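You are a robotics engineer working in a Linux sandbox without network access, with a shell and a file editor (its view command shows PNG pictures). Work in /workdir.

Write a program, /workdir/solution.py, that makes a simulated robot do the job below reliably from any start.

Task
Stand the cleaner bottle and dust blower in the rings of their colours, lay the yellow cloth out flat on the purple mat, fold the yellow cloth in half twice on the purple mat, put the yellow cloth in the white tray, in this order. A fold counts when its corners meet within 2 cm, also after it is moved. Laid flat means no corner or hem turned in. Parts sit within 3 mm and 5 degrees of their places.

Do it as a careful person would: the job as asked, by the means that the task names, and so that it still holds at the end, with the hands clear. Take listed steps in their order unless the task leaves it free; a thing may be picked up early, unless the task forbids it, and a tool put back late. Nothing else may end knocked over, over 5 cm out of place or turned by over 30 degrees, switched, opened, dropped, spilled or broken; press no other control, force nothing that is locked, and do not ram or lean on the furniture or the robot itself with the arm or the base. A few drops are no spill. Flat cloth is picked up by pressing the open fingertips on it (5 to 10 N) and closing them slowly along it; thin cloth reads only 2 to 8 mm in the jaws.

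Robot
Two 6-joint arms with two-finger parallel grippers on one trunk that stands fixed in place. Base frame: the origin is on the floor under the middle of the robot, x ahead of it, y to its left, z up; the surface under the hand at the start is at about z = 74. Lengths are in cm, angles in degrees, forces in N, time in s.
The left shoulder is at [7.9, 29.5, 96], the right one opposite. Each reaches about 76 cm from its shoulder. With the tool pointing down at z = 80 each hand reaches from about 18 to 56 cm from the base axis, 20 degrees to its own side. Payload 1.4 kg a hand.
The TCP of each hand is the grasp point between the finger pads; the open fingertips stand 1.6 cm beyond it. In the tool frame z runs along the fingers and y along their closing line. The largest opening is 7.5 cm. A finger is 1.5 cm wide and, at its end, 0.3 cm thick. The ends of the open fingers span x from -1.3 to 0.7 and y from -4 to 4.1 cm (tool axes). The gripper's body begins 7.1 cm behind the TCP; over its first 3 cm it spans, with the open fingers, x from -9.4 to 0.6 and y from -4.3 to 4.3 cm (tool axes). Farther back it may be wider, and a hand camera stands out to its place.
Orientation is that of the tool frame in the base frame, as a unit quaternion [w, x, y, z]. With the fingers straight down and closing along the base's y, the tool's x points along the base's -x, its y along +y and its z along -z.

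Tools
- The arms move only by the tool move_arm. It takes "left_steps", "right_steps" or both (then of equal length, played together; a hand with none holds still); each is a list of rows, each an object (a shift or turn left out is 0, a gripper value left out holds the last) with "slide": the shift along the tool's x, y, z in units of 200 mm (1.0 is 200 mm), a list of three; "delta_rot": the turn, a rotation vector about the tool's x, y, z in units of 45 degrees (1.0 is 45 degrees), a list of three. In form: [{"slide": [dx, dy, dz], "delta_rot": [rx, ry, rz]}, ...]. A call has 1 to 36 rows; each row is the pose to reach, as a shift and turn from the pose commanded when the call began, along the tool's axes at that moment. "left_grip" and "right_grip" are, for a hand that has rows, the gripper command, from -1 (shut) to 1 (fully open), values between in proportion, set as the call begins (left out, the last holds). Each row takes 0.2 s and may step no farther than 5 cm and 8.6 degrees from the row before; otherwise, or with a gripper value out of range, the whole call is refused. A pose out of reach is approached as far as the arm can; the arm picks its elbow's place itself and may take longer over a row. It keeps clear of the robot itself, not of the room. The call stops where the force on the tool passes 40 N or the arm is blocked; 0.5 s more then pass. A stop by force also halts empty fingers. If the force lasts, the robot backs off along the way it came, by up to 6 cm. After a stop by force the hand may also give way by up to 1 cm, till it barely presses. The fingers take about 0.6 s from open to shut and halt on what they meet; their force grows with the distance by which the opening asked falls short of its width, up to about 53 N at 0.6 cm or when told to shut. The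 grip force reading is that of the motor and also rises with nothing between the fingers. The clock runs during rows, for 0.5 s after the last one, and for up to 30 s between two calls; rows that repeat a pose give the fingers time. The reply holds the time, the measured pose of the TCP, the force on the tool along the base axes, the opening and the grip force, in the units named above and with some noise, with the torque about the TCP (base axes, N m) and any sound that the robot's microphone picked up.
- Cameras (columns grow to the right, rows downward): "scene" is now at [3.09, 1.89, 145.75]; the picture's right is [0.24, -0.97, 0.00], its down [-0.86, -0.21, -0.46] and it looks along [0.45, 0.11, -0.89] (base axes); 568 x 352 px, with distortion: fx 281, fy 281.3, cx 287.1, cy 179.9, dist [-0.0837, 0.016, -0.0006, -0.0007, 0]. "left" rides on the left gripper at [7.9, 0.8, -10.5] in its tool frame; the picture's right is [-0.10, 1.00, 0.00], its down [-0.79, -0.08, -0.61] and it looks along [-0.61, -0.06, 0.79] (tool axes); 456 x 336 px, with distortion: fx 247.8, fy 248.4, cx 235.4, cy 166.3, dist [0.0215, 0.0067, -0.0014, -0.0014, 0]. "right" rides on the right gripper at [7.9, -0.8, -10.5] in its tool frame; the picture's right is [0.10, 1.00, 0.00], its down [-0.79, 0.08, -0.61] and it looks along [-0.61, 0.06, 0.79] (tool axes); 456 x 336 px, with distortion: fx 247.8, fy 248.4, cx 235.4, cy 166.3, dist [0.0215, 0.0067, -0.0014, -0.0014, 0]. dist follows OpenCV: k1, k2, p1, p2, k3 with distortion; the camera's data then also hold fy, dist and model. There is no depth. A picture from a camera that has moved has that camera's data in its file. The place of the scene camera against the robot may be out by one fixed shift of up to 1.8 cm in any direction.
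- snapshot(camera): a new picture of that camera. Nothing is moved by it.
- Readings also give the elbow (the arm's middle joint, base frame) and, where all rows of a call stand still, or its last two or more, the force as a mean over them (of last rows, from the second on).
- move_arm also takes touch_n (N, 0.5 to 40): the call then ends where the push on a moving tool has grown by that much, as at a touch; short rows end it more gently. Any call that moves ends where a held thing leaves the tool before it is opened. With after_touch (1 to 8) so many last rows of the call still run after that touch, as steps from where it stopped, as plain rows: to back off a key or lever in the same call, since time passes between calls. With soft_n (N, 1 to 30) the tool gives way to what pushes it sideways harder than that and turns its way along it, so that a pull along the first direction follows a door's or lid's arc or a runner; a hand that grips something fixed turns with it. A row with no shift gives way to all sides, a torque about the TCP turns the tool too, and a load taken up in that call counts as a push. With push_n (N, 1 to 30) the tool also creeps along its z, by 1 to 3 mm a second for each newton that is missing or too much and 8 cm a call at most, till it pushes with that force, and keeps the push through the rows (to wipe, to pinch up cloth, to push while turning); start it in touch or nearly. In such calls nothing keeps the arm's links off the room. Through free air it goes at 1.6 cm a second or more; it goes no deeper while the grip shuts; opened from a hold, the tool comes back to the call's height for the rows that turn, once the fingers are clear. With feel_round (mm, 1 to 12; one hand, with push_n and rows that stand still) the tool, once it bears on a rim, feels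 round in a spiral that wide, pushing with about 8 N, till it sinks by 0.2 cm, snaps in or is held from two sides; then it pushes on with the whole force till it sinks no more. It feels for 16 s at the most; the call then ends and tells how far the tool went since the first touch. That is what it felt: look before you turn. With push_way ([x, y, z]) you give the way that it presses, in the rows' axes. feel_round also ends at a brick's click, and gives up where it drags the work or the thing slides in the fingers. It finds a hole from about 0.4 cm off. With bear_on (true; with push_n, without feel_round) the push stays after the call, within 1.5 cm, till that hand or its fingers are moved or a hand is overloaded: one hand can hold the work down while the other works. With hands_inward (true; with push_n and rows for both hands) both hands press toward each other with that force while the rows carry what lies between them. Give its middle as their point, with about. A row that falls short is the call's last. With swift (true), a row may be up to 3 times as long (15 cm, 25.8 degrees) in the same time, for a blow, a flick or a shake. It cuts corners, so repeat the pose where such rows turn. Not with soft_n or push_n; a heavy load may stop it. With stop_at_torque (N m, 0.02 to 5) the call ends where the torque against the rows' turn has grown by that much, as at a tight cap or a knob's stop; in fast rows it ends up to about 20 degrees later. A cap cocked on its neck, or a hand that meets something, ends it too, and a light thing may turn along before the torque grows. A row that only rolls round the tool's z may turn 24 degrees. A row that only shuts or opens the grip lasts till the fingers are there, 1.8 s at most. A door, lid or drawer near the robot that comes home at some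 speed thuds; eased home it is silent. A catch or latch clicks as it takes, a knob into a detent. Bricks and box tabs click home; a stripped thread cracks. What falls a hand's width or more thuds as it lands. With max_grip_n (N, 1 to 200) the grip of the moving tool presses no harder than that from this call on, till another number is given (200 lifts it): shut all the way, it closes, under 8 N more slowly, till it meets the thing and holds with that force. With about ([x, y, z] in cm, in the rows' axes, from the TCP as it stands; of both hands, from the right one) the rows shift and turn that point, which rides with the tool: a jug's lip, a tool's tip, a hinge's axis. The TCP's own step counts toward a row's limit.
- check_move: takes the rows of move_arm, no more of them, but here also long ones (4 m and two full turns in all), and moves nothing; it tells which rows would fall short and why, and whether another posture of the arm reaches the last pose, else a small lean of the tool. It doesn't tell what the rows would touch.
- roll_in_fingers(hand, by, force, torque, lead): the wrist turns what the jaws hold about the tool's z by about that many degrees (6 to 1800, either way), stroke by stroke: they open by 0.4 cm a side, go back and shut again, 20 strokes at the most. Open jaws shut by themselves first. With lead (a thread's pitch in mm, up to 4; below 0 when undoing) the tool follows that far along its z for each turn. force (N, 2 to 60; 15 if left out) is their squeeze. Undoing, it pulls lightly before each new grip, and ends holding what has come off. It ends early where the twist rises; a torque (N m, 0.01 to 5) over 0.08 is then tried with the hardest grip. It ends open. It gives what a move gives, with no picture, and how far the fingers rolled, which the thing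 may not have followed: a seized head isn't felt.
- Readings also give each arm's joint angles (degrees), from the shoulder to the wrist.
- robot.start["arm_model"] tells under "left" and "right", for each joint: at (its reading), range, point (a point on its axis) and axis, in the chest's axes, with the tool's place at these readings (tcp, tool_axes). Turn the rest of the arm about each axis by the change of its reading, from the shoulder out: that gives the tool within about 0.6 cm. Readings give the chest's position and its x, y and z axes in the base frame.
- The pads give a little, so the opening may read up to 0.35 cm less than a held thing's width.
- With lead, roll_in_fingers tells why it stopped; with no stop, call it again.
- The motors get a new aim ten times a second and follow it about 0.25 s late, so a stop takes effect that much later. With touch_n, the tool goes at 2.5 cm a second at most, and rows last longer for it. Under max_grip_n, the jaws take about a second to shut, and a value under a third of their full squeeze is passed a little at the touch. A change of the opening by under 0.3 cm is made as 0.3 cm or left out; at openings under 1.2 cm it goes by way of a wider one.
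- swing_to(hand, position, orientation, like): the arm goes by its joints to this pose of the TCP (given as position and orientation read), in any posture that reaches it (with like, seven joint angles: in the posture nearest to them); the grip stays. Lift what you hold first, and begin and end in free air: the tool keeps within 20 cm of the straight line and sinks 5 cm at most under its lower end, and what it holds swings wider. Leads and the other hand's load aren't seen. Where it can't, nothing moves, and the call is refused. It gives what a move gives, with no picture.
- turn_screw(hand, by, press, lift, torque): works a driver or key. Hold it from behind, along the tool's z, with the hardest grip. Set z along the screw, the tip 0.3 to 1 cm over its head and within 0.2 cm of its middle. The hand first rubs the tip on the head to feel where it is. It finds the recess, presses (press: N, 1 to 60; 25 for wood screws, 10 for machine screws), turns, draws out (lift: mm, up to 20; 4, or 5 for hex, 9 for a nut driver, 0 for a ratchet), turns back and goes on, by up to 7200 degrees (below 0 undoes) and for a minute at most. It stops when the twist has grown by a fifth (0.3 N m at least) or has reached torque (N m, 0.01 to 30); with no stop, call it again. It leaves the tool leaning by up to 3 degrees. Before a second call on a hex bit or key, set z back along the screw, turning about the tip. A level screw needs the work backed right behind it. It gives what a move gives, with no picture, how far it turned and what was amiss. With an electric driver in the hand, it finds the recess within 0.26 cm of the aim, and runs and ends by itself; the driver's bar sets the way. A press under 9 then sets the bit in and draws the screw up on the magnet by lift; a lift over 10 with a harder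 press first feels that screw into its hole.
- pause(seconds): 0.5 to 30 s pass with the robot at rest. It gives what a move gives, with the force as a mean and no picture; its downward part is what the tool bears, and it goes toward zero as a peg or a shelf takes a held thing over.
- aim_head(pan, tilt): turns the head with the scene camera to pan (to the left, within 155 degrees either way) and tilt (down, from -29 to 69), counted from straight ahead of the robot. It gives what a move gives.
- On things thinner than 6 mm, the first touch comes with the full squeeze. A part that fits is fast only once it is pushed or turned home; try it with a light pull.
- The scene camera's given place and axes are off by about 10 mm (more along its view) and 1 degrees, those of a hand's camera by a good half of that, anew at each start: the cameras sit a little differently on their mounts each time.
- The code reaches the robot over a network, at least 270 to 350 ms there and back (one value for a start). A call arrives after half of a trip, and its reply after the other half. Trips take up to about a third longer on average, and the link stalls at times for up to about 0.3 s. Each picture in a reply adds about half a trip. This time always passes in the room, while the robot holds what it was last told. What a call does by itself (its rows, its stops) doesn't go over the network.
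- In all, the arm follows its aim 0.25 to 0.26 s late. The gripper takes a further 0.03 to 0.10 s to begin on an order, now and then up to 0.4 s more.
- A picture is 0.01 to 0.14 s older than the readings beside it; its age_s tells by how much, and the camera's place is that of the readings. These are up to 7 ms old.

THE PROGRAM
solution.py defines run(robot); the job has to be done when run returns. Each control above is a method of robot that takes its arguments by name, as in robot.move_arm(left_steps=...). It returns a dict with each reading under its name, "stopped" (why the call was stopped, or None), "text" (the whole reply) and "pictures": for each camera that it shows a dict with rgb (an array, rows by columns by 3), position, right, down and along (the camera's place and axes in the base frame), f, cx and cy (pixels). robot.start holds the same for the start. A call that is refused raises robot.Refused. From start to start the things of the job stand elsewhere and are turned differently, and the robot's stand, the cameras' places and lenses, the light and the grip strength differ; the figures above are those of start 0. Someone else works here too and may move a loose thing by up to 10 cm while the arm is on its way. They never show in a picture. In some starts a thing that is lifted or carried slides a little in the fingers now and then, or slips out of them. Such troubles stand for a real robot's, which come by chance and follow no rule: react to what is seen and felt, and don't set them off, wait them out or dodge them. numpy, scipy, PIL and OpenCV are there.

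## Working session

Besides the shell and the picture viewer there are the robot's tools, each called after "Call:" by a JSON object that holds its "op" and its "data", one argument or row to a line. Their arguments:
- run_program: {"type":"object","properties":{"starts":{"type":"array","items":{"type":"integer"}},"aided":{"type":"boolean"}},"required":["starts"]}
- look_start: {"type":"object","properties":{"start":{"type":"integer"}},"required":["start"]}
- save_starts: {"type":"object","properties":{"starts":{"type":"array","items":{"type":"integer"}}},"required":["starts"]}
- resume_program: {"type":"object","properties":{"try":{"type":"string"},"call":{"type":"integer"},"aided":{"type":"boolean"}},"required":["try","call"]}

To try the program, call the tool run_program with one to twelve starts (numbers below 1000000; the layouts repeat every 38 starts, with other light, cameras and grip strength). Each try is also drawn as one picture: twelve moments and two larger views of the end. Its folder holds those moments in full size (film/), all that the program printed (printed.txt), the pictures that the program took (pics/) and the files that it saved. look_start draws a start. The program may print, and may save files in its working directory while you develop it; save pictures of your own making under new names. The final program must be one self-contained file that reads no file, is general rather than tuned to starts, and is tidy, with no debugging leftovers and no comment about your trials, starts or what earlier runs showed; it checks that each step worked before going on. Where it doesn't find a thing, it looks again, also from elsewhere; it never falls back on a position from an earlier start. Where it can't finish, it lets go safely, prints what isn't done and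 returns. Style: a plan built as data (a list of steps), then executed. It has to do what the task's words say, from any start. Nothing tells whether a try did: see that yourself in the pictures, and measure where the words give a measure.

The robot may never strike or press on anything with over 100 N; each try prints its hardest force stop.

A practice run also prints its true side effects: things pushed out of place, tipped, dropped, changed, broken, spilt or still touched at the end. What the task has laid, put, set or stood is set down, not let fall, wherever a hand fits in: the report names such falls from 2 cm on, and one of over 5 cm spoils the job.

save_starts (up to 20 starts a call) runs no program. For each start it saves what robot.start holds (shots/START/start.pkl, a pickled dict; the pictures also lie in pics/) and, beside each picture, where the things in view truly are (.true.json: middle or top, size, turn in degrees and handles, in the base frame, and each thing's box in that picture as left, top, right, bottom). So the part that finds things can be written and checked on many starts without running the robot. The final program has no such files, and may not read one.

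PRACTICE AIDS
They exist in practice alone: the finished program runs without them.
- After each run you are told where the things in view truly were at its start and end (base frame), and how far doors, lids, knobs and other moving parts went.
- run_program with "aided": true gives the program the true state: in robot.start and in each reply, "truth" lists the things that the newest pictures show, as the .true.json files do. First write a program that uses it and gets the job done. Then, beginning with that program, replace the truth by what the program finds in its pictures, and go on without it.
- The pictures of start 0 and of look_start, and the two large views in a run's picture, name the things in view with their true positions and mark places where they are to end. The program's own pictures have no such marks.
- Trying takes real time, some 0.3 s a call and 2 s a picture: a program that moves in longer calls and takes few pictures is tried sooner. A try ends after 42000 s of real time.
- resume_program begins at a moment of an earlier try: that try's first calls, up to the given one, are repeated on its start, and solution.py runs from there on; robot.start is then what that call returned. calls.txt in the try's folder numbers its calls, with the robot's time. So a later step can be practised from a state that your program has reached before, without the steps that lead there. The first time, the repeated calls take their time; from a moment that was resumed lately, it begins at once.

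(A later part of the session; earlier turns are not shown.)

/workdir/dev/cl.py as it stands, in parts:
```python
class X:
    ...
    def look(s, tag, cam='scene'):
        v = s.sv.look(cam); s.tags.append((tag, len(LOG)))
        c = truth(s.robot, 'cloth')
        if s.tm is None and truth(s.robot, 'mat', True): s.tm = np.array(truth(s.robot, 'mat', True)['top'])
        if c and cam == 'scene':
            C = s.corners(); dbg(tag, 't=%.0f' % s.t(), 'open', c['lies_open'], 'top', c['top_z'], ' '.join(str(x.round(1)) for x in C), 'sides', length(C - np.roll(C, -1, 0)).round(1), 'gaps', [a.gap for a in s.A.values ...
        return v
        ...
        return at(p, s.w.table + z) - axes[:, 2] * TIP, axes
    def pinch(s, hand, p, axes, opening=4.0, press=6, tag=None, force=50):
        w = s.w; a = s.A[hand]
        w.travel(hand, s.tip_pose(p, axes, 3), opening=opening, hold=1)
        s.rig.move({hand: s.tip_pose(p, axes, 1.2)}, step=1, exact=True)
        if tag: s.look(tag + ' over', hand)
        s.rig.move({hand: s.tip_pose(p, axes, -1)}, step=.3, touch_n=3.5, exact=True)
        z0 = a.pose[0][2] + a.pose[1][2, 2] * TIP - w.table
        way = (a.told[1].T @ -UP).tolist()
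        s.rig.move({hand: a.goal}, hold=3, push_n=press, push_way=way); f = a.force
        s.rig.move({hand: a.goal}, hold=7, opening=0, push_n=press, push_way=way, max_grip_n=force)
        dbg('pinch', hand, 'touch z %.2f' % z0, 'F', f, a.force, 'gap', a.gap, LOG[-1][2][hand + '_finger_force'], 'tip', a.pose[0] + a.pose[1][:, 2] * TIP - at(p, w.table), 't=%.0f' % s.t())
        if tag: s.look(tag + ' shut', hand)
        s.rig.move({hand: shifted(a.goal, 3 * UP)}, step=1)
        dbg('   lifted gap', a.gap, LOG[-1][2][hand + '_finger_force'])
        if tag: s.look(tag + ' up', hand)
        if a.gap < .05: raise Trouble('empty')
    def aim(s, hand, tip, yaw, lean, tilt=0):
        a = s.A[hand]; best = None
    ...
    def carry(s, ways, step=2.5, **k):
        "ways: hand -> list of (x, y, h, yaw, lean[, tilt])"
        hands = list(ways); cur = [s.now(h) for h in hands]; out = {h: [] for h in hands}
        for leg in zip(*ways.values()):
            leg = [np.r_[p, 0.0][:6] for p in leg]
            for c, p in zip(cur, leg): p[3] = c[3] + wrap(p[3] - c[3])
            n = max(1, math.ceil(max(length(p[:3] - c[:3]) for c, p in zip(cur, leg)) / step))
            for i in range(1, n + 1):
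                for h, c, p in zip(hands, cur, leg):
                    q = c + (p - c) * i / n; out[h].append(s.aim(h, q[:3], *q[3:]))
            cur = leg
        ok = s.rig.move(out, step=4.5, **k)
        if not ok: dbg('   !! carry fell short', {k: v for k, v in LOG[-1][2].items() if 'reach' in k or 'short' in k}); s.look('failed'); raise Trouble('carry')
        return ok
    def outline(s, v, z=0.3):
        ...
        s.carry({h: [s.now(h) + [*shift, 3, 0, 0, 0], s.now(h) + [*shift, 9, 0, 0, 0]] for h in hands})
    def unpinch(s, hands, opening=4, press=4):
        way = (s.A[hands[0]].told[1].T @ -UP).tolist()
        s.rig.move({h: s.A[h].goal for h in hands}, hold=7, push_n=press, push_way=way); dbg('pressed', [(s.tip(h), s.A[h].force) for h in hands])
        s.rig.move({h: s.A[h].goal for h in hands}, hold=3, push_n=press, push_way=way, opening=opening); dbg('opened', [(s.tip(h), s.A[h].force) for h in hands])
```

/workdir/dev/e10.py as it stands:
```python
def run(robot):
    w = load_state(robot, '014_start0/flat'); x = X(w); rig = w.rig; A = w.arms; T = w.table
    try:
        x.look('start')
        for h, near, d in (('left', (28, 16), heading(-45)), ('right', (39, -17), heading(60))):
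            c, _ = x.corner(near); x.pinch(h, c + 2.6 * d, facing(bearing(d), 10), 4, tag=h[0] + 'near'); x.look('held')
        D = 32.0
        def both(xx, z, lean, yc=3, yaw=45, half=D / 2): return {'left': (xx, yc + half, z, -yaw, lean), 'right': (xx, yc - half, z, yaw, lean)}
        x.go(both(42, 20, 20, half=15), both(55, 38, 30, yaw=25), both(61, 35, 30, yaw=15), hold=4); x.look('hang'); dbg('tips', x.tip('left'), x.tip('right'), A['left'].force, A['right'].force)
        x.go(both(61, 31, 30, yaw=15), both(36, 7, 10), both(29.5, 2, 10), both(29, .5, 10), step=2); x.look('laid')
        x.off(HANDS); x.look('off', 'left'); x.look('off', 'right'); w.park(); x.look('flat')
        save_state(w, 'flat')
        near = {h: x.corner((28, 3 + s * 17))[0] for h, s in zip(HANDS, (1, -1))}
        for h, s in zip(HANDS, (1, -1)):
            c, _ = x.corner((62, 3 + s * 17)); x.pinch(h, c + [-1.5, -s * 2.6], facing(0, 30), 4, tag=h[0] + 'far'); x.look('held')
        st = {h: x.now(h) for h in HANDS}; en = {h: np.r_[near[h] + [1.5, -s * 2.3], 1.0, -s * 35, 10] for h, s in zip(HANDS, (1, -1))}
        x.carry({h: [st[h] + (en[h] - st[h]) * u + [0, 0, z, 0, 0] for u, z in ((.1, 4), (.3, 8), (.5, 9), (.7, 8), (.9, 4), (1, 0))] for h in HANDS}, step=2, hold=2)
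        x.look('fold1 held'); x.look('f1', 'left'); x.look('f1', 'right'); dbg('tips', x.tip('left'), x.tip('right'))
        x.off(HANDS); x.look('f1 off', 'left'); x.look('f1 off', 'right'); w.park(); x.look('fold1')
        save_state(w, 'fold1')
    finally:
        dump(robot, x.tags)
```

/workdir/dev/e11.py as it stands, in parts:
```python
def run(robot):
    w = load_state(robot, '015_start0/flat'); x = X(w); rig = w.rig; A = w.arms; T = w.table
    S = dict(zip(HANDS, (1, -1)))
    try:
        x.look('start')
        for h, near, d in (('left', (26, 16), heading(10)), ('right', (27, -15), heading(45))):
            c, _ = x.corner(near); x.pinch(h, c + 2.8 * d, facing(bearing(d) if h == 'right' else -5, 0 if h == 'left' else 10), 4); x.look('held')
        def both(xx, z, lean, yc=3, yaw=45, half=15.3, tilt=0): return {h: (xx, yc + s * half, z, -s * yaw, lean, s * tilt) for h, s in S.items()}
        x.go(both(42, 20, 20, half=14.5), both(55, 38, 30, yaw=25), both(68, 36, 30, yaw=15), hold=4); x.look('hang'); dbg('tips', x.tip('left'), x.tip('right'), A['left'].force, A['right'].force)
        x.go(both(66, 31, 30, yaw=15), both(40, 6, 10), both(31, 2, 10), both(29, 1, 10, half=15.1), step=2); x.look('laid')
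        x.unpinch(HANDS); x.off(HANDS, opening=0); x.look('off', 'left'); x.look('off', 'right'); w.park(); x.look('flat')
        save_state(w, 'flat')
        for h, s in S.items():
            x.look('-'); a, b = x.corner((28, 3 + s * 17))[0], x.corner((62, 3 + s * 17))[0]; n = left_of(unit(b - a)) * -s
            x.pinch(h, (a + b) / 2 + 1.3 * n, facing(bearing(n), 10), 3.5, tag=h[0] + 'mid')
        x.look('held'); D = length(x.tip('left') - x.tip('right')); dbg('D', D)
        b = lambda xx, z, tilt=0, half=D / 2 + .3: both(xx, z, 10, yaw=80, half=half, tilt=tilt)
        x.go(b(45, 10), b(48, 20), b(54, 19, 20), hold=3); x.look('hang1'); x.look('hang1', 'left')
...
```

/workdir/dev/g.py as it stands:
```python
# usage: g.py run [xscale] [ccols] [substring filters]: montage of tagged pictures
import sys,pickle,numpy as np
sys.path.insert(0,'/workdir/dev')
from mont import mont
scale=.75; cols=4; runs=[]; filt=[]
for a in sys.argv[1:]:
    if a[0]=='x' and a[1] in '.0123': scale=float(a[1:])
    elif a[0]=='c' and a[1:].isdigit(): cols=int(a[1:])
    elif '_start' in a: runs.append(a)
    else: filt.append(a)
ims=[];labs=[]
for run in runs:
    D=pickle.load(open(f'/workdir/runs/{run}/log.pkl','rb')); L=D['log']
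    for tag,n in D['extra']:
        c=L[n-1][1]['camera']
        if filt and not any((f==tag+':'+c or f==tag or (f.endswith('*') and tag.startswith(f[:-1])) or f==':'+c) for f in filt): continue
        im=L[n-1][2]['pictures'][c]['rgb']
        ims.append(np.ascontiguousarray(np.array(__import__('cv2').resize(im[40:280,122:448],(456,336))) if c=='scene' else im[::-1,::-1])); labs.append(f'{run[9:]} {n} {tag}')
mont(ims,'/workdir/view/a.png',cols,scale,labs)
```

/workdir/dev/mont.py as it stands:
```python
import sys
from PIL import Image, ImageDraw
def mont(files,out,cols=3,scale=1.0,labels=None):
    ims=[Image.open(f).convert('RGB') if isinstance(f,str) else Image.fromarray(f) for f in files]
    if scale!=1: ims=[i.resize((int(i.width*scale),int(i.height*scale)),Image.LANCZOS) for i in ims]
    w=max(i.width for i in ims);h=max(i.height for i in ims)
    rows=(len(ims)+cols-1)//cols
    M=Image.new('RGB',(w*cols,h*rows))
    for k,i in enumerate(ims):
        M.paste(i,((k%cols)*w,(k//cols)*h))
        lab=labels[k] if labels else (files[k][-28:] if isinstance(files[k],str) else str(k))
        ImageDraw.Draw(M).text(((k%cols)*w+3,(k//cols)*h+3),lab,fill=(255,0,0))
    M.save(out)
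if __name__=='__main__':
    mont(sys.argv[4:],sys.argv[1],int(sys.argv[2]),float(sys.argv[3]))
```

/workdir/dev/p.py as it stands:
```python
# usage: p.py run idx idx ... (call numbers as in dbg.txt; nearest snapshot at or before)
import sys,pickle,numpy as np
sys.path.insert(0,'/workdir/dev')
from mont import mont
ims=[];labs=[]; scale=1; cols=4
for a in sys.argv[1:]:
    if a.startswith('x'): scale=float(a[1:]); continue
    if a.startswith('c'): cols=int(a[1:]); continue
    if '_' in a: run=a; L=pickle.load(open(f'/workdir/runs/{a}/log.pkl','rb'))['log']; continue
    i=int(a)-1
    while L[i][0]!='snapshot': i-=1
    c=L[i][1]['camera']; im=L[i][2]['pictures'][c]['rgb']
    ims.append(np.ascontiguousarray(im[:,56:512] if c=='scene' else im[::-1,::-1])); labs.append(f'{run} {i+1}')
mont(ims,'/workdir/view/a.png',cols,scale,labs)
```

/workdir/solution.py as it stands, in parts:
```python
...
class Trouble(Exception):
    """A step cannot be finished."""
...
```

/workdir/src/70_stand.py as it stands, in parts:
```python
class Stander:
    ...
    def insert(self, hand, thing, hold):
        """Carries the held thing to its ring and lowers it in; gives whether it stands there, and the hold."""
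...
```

View /workdir/view/a.png

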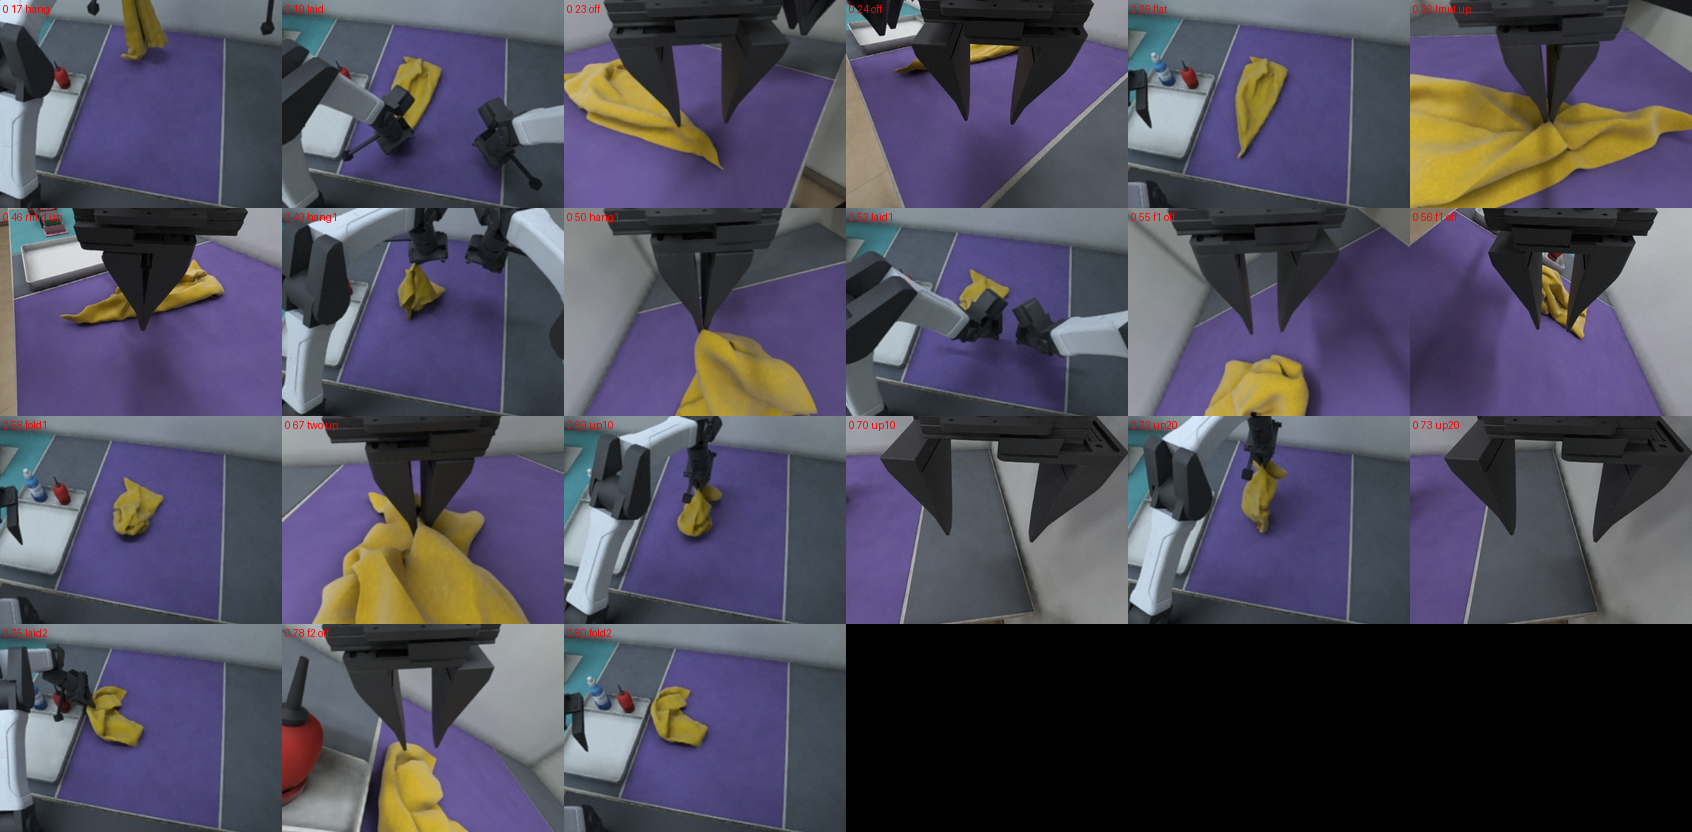

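```bash
cd /workdir; python - <<'E'
s=open('dev/cl.py').read()
s=s.replace("if 'reach' in k or 'short' in k})\n","if 'reach' in k or 'short' in k}); s.look('failed'); raise Trouble('carry')\n").replace("force=30","force=50")
s=s.replace("        if tag: s.look(tag + ' up', hand)\n","        if tag: s.look(tag + ' up', hand)\n        if a.gap < .05: raise Trouble('empty')\n")
open('dev/cl.py','w').write(s)
s=open('dev/e11.py').read()
s=s.replace("c + 2.0 * d","c + 2.8 * d").replace("else 10), 3); x.look","else 10), 4); x.look").replace("half=16,","half=15.3,").replace("half=15)","half=14.5)").replace("half=15.6","half=15.1")
s=s.replace("hold=4, push_n=press","hold=8, push_n=press")
open('dev/e11.py','w').write(s)
s=open('dev/cl.py').read().replace("hold=4, push_n=press","hold=7, push_n=press").replace("opening=4, press=3","opening=4, press=4")
open('dev/cl.py','w').write(s)
E
cat src/*.py dev/hooks.py dev/cl.py dev/e11.py > solution.py
```

```text
(no output)
```

Call:
{"op": "resume_program", "data": {
  "try": "015_start0",
  "call": 180,
  "aided": true
}}

```text
start 0: the program crashed; ended at 415 s after 36 calls; force stops 0; side effects: none; picture: runs/017_start0/film.png
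truly, at the start (base frame, cm): blue screen cleaner bottle middle [42.9, 16.1, 81.2], turned -69.0 degrees; red dust blower middle [60.9, 7.5, 80.4], turned 2.0 degrees; yellow cloth middle [43.9, -23.8, 75.8], its own corners [[37.6, -19.3, 74.1], [36.0, -30.8, 74.1], [51.3, -24.1, 74.1], [43.5, -15.6, 74.5]], 25% lying open; purple mat top [54.6, 8.6, 74.0], turned -90.0 degrees; white tray top [36.8, 46.9, 74.4], turned -90.0 degrees; white tray middle [40.6, 46.9, 75.8], turned -90.0 degrees
truly, at the end (base frame, cm): red dust blower middle [53.0, 42.0, 80.8], turned 39.0 degrees; yellow cloth middle [44.6, 3.4, 74.4], its own corners [[62.5, -13.3, 74.1], [28.1, -14.2, 74.7], [27.6, 19.2, 74.1], [58.8, 21.7, 75.3]], 86% lying open; purple mat top [54.6, 8.6, 74.0], turned -90.0 degrees; white tray middle [40.6, 46.9, 75.8], turned -90.0 degrees
Traceback (most recent call last):
  File "solution.py", line 1272, in run
    x.pinch(h, (a + b) / 2 + 1.3 * n, facing(bearing(n), 10), 3.5, tag=h[0] + 'mid')
    ~~~~~~~^^^^^^^^^^^^^^^^^^^^^^^^^^^^^^^^^^^^^^^^^^^^^^^^^^^^^^^^^^^^^^^^^^^^^^^^^
  File "solution.py", line 1215, in pinch
    if a.gap < .05: raise Trouble('empty')
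                    ^^^^^^^^^^^^^^^^^^^^^^
<run_path>.Trouble: empty
```

```bash
cd /workdir; R=$(ls runs | tail -1); echo $R; grep -v 'lifted\| - t' runs/$R/dbg.txt | cut -c1-200; python dev/g.py $R x.62 c6 hang laid off flat 'lmid up' 'rmid up' hang1 laid1 'f1 off' fold1 'two up' up10:scene up20:scene laid2 'f2 off' fold2 failed
```

```text
017_start0
[1] start t=0 open 0.94 top 76.8 [60.4 -9.1 74.1] [ 27.2 -14.6  74.2] [25.8 16.5 74.4] [58.9 23.2 75.8] sides [33.6 31.2 33.9 32.4] gaps [7.5, 7.45]
[6] pinch left touch z 0.13 F [-0.48  1.35  7.9 ] [ 2.4  -0.61  8.1 ] gap 0.31 6.9 tip [ 0.05 -0.47  0.06] t=353
[8] held t=355 open 0.91 top 79.1 [60.4 -9.1 74.1] [ 26.8 -14.1  74.1] [25.9 17.1 76.5] [58.7 23.2 75.8] sides [33.9 31.3 33.4 32.4] gaps [0.3, 7.45]
[13] pinch right touch z 0.11 F [-0.2  -0.77  8.01] [-1.49 -0.17  8.21] gap 0.26 6.8 tip [-0.01  0.25  0.03] t=372
[15] held t=373 open 0.87 top 79.1 [ 60.4 -10.1  74.1] [ 27.2 -14.   77.7] [26.  16.7 76.6] [58.7 22.8 75.8] sides [33.6 30.8 33.3 33. ] gaps [0.3, 0.26]
[17] hang t=380 open 0.13 top 113.3 [69.2 -8.7 78.3] [ 64.6 -12.2 108.6] [ 66.1  17.7 108.2] [68.7 24.7 85.3] sides [30.9 30.  24.1 34.1] gaps [0.3, 0.26]
[17] tips [67.74 17.88 36.01] [ 67.78 -11.75  36.19] [-0.06 -0.43  0.7 ] [-1.19  0.05 -0.4 ]
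[19] laid t=387 open 0.83 top 77.3 [ 61.2 -13.7  74.1] [ 27.2 -14.3  75.9] [27.1 19.2 74.3] [57.9 21.3 75.3] sides [34.1 33.5 30.9 35.2] gaps [0.3, 0.26]
[20] pressed [(array([29.19, 17.66,  0.37]), array([-0.04, -0.95,  1.3 ])), (array([ 29.  , -12.02,   0.45]), array([-0.03,  1.06,  1.16]))]
[21] opened [(array([29.02, 18.02,  0.08]), array([-1.26,  0.42,  1.31])), (array([ 28.87, -12.49,   0.19]), array([0.07, 0.13, 0.99]))]
[26] flat t=398 open 0.86 top 77.3 [ 61.2 -13.7  74.1] [ 26.8 -14.2  74.7] [26.7 19.2 74.1] [57.9 21.3 75.2] sides [34.4 33.4 31.3 35.2] gaps [7.5, 7.46]
[26] saved flat
[33] pinch left touch z 0.08 F [-1.66  0.84  6.81] [-2.84  0.62  7.46] gap 0.0 40.4 tip [-0.33 -0.   -0.04] t=412
```

View /workdir/view/a.png

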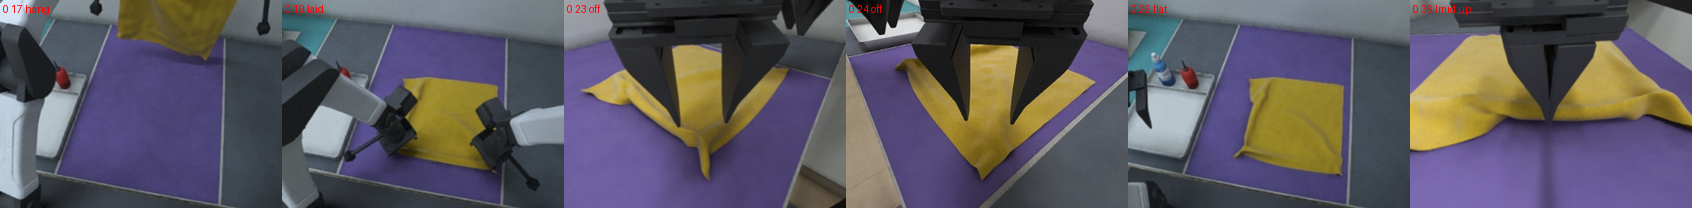

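```bash
cd /workdir; ls runs/017_start0/film runs/015_start0/film; python - <<'E'
import sys; sys.path.insert(0,'dev')
from PIL import Image; import glob, numpy as np
from mont import mont
f=sorted(glob.glob('runs/017_start0/film/*.png'))
print(Image.open(f[-2]).size)
a=[np.array(Image.open(x).convert('RGB')) for x in f[-2:]]
mont(a,'view/b.png',2,1,['a','b'])
E
python dev/p.py x1.1 c3 017_start0 17 23 36
```

```text
runs/015_start0/film:
00_210s.png
01_239s.png
02_252s.png
03_281s.png
04_282s.png
05_299s.png
06_315s.png
07_321s.png
08_337s.png
09_369s.png
10_375s.png
11_389s.png

runs/017_start0/film:
00_336s.png
01_337s.png
02_337s.png
03_337s.png
04_355s.png
05_373s.png
06_380s.png
07_387s.png
08_399s.png
09_399s.png
10_399s.png
11_415s.png
(640, 400)
```

View /workdir/view/a.png

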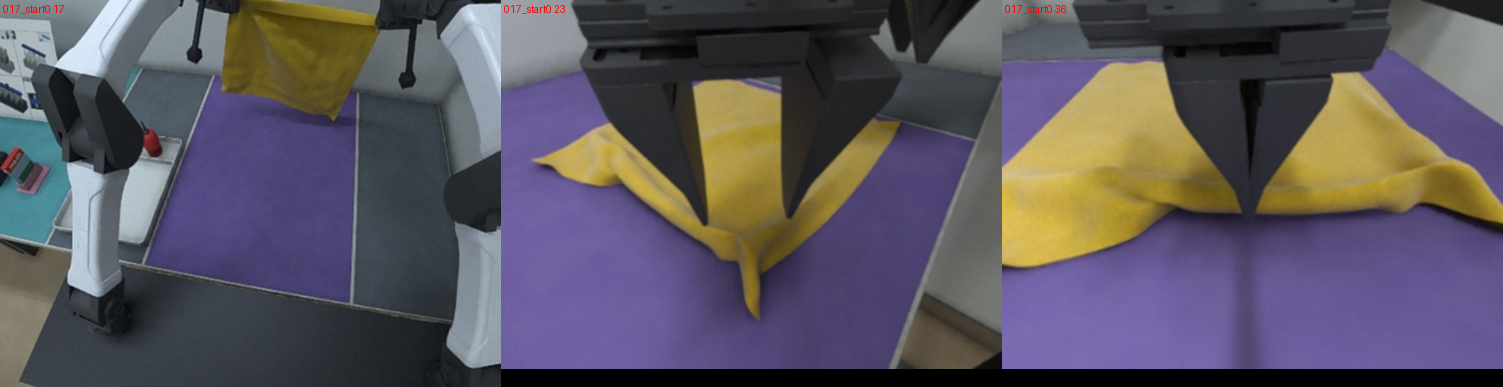

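View /workdir/view/b.png

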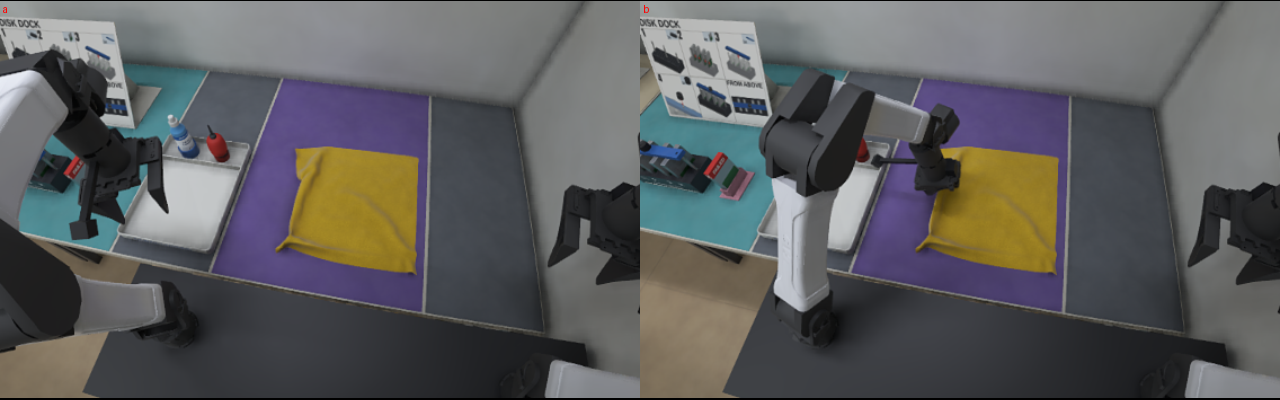

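```bash
cd /workdir; cat src/70_stand.py; cat dev/e6.py
```

```text
class Stander:
    """Stands the bottle and the blower in their rings."""

    def __init__(self, worker):
        self.worker = worker
        self.rig, self.survey, self.poses = worker.rig, worker.survey, worker.poses

    def on_bench(self, point):
        x, y = self.survey.to_mat(point)
        return abs(x) < MAT[0] / 2 + 1 and abs(y) < 56

    def ring_spot(self, thing):
        return self.worker.in_tray(RING_SPOTS[thing])

    def spot_in(self, view, thing):
        """Looks for a thing all over one picture and notes its pose."""
        RINGS[thing].blot(view, (self.ring_spot(thing), np.eye(3)), 1.0)
        score, pose = thing.find(view, self.worker.table, self.on_bench)
        if score < 0.18:
            return False
        standing = pose[1][2, 2] > 0.5
        self.poses[thing] = thing.fit(view, pose, [1, 1, 0.2, 0.5, 0.5, 0.5] if standing else [1, 1, 0.6, 6, 6, 10])[1]
        return True

    def locate(self, thing):
        """Finds the tray and both things; for the one wanted, with the hands' cameras too if need be."""
        worker = self.worker
        view = worker.overview()
        if not worker.locate_tray(view) and not worker.tray:
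            raise Trouble("the tray is not in sight")
        seen = {each: self.spot_in(view, each) for each in RINGS}
        if seen[thing]:
            return
        for hand, arm in worker.arms.items():
            for reach, twist in ((30, 0), (30, 50), (42, 85), (30, -50), (42, -85)):
                way = arm.bearing_to(self.survey.mat_middle)
                worker.travel(hand, (at(arm.linkage.base + reach * heading(way), worker.table + 22), facing(way + twist, 5)))
                if self.spot_in(self.survey.look(hand), thing):
                    return
            worker.park(hand)
        raise Trouble(f"the {thing.name} is not in sight")

    @staticmethod
    def way_in(grasp):
        """The far and the near pose on the way to a grasp, then the grasp."""
        return [shifted(grasp, grasp[1] @ back) for back in ([3.5, 0, -13], [2, 0, -4], [0, 0, 0])]

    @staticmethod
    def upright(hold, spot, yaw):
        """The tool's pose that stands a held thing on a spot."""
        axis = hold[1][:, 2]
        axes = facing(yaw, math.degrees(math.atan2(-axis[0], -axis[2])))
        axes = turn(np.degrees(np.cross(axes @ axis, UP))) @ axes
        return spot - axes @ hold[0], axes

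    def best_setting(self, hand, thing, hold, spot):
        """Merit and yaw of the best way to stand a held thing on a spot."""
        options = []
        for twist in range(-90, 91, 15):
            yaw = self.worker.arms[hand].bearing_to(spot) + twist
            pose = self.upright(hold, spot, yaw)
            margin = self.worker.margin(hand, self.way_in(pose) + [shifted(pose, 5 * UP)], thing)
            options.append((min(margin, 1.5) - 0.008 * abs(twist), yaw))
        return max(options)

    def grasps(self, hand, thing):
        """Ways to take a thing where it is, the best first: merit, the tool's pose and the hold that it gives."""
        base, frame = self.poses[thing]
        axis = frame[:, 2]
        point = base + axis * GRIP_LEVEL[thing]
        if axis[2] > 0.9:
            way = self.worker.arms[hand].bearing_to(point)
            styles = [(way + twist, lean, 0.008 * abs(twist) + 0.02 * abs(lean - 22))
                      for lean in (14, 22, 32, 44, 56, 64, 72) for twist in range(-90, 91, 15)]
        else:
            styles = [(bearing(axis) + twist, lean, 0) for twist in (0, 180) for lean in (-33, -22, -10, 10, 25, 35, 44)]
        options = []
        for yaw, lean, cost in styles:
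            grasp = point, facing(yaw, lean)
            margin = self.worker.margin(hand, self.way_in(grasp) + [shifted(grasp, 5 * UP)], thing)
            options.append((min(margin, 1.5) - cost, grasp, ((base - point) @ grasp[1], grasp[1].T @ frame)))
        return sorted(options, key=lambda option: -option[0])

    def free_spots(self, thing):
        """Places on the mat where a thing can be put down for a new grasp, those near its ring first."""
        spots = at(self.survey.from_mat(grid(18, 6) - [4, 0]), self.worker.table)
        spots = spots[self.worker.free_space(spots + 3 * UP, thing) > 8]
        return spots[np.argsort(length(spots - self.ring_spot(thing)))][::2]

    def plan(self, thing):
        """Hand, grasp and the spot to stand the thing on: None for its ring, if one grasp allows that."""
        options = {}
        for hand in HANDS:
            for merit, grasp, hold in self.grasps(hand, thing):
                if merit > -1.3:
                    options.setdefault((hand, round(math.atan2(hold[1][0, 2], hold[1][2, 2]), 1)), (merit, grasp, hold))
        standing = self.poses[thing][1][2, 2] > 0.9
        for spot in [None] * int(standing) + list(self.free_spots(thing)):
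            plans = []
            for (hand, _), (merit, grasp, hold) in options.items():
                setting = self.best_setting(hand, thing, hold, self.ring_spot(thing) if spot is None else spot)[0]
                if setting > -0.3:
                    plans.append((merit + setting, hand, grasp, spot))
            if plans:
                return max(plans, key=lambda plan: plan[0])[1:]
        return None

    def lay_anew(self, thing):
        """Lays a fallen thing down where a hand can take it so as to stand it up."""
        merit, grasp, hand = max(((*self.grasps(hand, thing)[0][:2], hand) for hand in HANDS), key=lambda option: option[0])
        if merit < -1.3:
            raise Trouble(f"no hand gets at the {thing.name}")
        hold = self.pick(hand, thing, grasp)
        if hold is None:
            return
        for spot in self.free_spots(thing)[::-1]:
            for twist in (80, -80, 120, -120, 40, -40, 0):
                pose = spot + thing.radius * UP, turn([0, 0, twist]) @ grasp[1]
                if self.worker.margin(hand, self.way_in(pose), load=(thing, hold)) > 1:
                    self.poses[thing] = pose[0] + pose[1] @ hold[0], pose[1] @ hold[1]
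                    if self.plan(thing):
                        self.worker.travel(hand, shifted(pose, 4 * UP), (thing, hold), step=2.5)
                        self.rig.move({hand: shifted(pose, -0.3 * UP)}, step=0.5, touch_n=7)
                        return self.let_go(hand)
        self.rig.move({hand: grasp}, step=0.5, touch_n=7)
        self.let_go(hand)
        raise Trouble(f"the {thing.name} cannot be stood up")

    def pick(self, hand, thing, grasp):
        """Goes to a thing, looking again on the way, and grips it; gives the hold, or None if that failed."""
        worker, arm = self.worker, self.worker.arms[hand]
        if not worker.travel(hand, self.way_in(grasp)[0], opening=JAWS, hold=1):
            return None
        standing = self.poses[thing][1][2, 2] > 0.9
        spread = [1, 1, 0.25, 1, 1, 1] if standing else [1, 1, 0.6, 6, 6, 10]
        for stage in (1, 2, 3):
            view = self.survey.look(hand)
            score, pose = thing.search(view, self.poses[thing], 3 if stage == 1 else 0.9, 0.3)
            share, pose = thing.fit(view, pose, spread)
            point = pose[0] + pose[1][:, 2] * GRIP_LEVEL[thing]
            if score < 0.2 or share < 0.4 or length(point - grasp[0]) > (4, 1.5, 1)[stage - 1]:
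                self.rig.move({hand: self.way_in(grasp)[0]})
                return None
            self.poses[thing] = pose
            twist = 0 if standing else wrap(bearing(pose[1][:, 2]) - bearing(grasp[1][:, 1]) - 90, 180)
            grasp = point, turn([0, 0, twist]) @ grasp[1]
            if not self.rig.move({hand: self.way_in(grasp)[min(stage, 2)]}, step=2, hold=1, exact=stage > 1):
                self.rig.move({hand: self.way_in(grasp)[0]})
                return None
        position, axes = arm.pose
        hold = (pose[0] - position) @ axes * [1, 0, 1], axes.T @ pose[1]
        self.rig.grip([hand], 0, max_grip_n=20)
        self.rig.grip([hand], 0)
        if not (self.holding(hand) and self.rig.move({hand: shifted(arm.goal, 5 * UP)}, step=1.5)):
            self.let_go(hand)
            return None
        return hold

    def holding(self, hand):
        return 2.5 < self.worker.arms[hand].gap < 5.4

    def let_go(self, hand):
        self.rig.grip([hand], JAWS)
        self.rig.move({hand: self.way_in(self.worker.arms[hand].goal)[1::-1]}, step=2, hold=1)

    def see_hold(self, hand, view, thing, hold):
        """The hold as a picture shows it; the thing may have slid or turned between the fingers."""
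        position, axes = self.worker.arms[hand].pose
        guesses = []
        for pitch in range(-40, 41, 8):
            change = axes @ turn([0, pitch, 0])
            pose, slides = (position + change @ hold[0], change @ hold[1]), np.arange(-1, 4.1, 0.5)
            scores = thing.likeness(view, pose, -slides[:, None] * pose[1][:, 2])
            guesses += [(score * (1 if pitch or slide else 1.3) - 0.002 * abs(pitch), shifted(pose, -slide * pose[1][:, 2]))
                        for score, slide in zip(scores, slides)]
        pose = max(guesses, key=lambda guess: guess[0])[1]
        along = np.c_[np.cross(axes[:, 1], pose[1][:, 2]), axes[:, 1], pose[1][:, 2]]
        share, pose = thing.fit(view, pose, [0.1, 0.15, 0.4, 1.5, 3, 1], along, SQUEEZED[thing])
        return ((pose[0] - position) @ axes, axes.T @ pose[1]) if share > 0.25 else hold

    def held_pose(self, hand, hold):
        position, axes = self.worker.arms[hand].pose
        return position + axes @ hold[0], axes @ hold[1]

    def lower(self, hand, hold, spot, yaw):
        """Lowers the held thing till it bears on something; gives how high its foot is then over the spot."""
        for touch in (5, 7, 8, 9):
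            before = self.held_pose(hand, hold)[0][2]
            self.rig.move({hand: self.upright(hold, spot - 0.9 * UP, yaw)}, step=0.4, exact=touch == 5, touch_n=touch)
            height = self.held_pose(hand, hold)[0][2]
            if (touch > 5 and before - height < 0.25) or height < spot[2] + 0.3 or not self.holding(hand):
                break
        return height - spot[2]

    def set_down(self, hand, thing, hold, spot):
        """Stands the held thing on the mat."""
        yaw = self.best_setting(hand, thing, hold, spot)[1]
        lift = max(0, self.worker.table + 14 - self.worker.arms[hand].goal[0][2])
        self.worker.travel(hand, shifted(self.worker.arms[hand].goal, lift * UP), (thing, hold), step=2.5)
        for height in (5, 1.5):
            if self.holding(hand):
                self.worker.travel(hand, self.upright(hold, spot + height * UP, yaw), (thing, hold), step=2.5, hold=1)
                hold = self.see_hold(hand, self.survey.look(hand), thing, hold)
        if self.holding(hand):
            self.lower(hand, hold, spot, yaw)
        self.let_go(hand)

    def beside_ring(self, hand, thing, hold, yaw):
        """A pose with the held thing next to its ring, from which the camera sees all of the ring."""
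        spot, options = self.ring_spot(thing), []
        for dip in (0, 15, 30, 45):
            for back in (2.5, 6, 10, 14):
                for side in (-6, 6):
                    shift = at(side * heading(yaw + 90) - back * heading(yaw), max(RINGS[thing].height, 2.6) + 1.8)
                    position, axes = self.upright(hold, spot + shift, yaw)
                    pose = position, axes @ turn([0, dip, 0])
                    x, _, z = (spot - position) @ pose[1] - HAND_BALLS[2, :3]
                    margin = self.worker.margin(hand, [pose], load=(thing, hold))
                    options.append((min(margin, 1) + min(-x / z - 0.27, 0) * 10 - 0.01 * dip - 0.03 * back, pose))
        return max(options, key=lambda option: option[0])[1]

    def see_ring(self, hand, thing, hold):
        """The hold and the ring's place from one picture; the latter is None if the ring is not there."""
        view = self.survey.look(hand)
        hold = self.see_hold(hand, view, thing, hold)
        ring, held = RINGS[thing], self.held_pose(hand, hold)
        thing.blot(view, held)
        score, pose = ring.search(view, (self.ring_spot(thing), np.eye(3)), 3, 0.3)
        fits = [ring.fit(view, shifted(pose, shift * view.axes[:, 1] * [1, 1, 0]), [1, 1, 0.25, 0.3, 0.3, 0.3], cover=(thing, held))
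                for shift in (0, -0.5, 0.5)]
        share, pose = max(fits, key=lambda fit: fit[0])
        return hold, pose[0] if share > 0.6 and score > 0.4 else None

    def line_up(self, hand, thing, hold, spot, yaw):
        """The ring's place, corrected sideways by a picture with the held thing over it."""
        view, held, along = self.survey.look(hand), self.held_pose(hand, hold), turn([0, 0, yaw])
        share, pose = RINGS[thing].fit(view, (spot, np.eye(3)), [0.03, 0.3, 0.03, 0.1, 0.1, 0.1], along, cover=(thing, held))
        return pose[0] if share > 0.4 else spot

    def insert(self, hand, thing, hold):
        """Carries the held thing to its ring and lowers it in; gives whether it stands there, and the hold."""
        worker, rim = self.worker, RINGS[thing].height
        for nudge in [(0, 0), (0, 0), (0.4, 0), (-0.4, 0), (0, 0.4), (0, -0.4), (0.75, 0), (-0.75, 0)]:
            yaw = self.best_setting(hand, thing, hold, self.ring_spot(thing))[1]
            worker.travel(hand, self.beside_ring(hand, thing, hold, yaw), (thing, hold), step=2.5, hold=1)
            if not self.holding(hand):
                break
            hold, spot = self.see_ring(hand, thing, hold)
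            if spot is None:
                worker.locate_tray(self.survey.look("scene"))
                continue
            merit, yaw = self.best_setting(hand, thing, hold, spot)
            if merit < -0.7:
                break
            self.rig.move({hand: self.upright(hold, spot + (rim + 2.2) * UP, yaw)}, step=1.5, exact=True)
            self.rig.move({hand: self.upright(hold, spot + (rim + 1.4) * UP, yaw)}, step=0.5, hold=1, exact=True)
            spot = self.line_up(hand, thing, hold, spot, yaw) + turn([0, 0, yaw]) @ at(nudge, 0)
            self.rig.move({hand: self.upright(hold, spot + (rim + 0.6) * UP, yaw)}, step=0.5, hold=1, exact=True)
            if self.holding(hand) and self.lower(hand, hold, spot, yaw) < 0.7 and self.holding(hand):
                self.poses[thing] = spot, np.eye(3)
                return True, hold
            if not self.holding(hand):
                break
            clear = spot[2] + rim + 2 - self.held_pose(hand, hold)[0][2]
            self.rig.move({hand: shifted(worker.arms[hand].goal, max(clear, 1.5) * UP)}, step=1)
        return False, hold

    def stands(self, view, thing, spot, leeway):
        """Whether a picture shows the thing upright on a spot."""
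        score, pose = thing.search(view, (spot, np.eye(3)), 2.4, 0.3)
        pose = thing.fit(view, pose, [1, 1, 0.2, 0.5, 0.5, 0.5], cover=(RINGS[thing], (spot, np.eye(3))))[1]
        return score > 0.18 and length(pose[0][:2] - spot[:2]) < leeway

    def stand(self, thing):
        for _ in range(10):
            self.locate(thing)
            plan = self.plan(thing)
            if plan is None:
                self.lay_anew(thing)
                continue
            hand, grasp, spot = plan
            hold = self.pick(hand, thing, grasp)
            if hold is None:
                continue
            seated, hold = self.insert(hand, thing, hold) if spot is None else (False, hold)
            if seated:
                self.let_go(hand)
                if self.stands(self.survey.look(hand), thing, self.poses[thing][0], 1.0):
                    return
            elif self.holding(hand):
                spots = self.free_spots(thing) if spot is None else [spot]
                self.set_down(hand, thing, hold, max(spots, key=lambda s: min(self.best_setting(hand, thing, hold, s)[0], 1)))
            else:
                self.let_go(hand)
        raise Trouble(f"the {thing.name} does not stand in its ring")
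trace(Stander, 'spot_in', 'plan', 'pick', 'see_ring', 'line_up', 'lower', 'insert', 'stands', 'set_down', 'lay_anew')
def run(robot):
    w = Worker(robot); st = Stander(w)
    try:
        w.calibrate()
        dbg('mat', w.survey.state[33:37])
        for thing in (BOTTLE, BLOWER):
            st.stand(thing); dbg('DONE', thing.name, LOG[-2][2].get('t'))
        w.park()
        save_state(w, 'stood')
    except Trouble as e:
        print('Trouble', e)
    finally:
        dump(robot)
```

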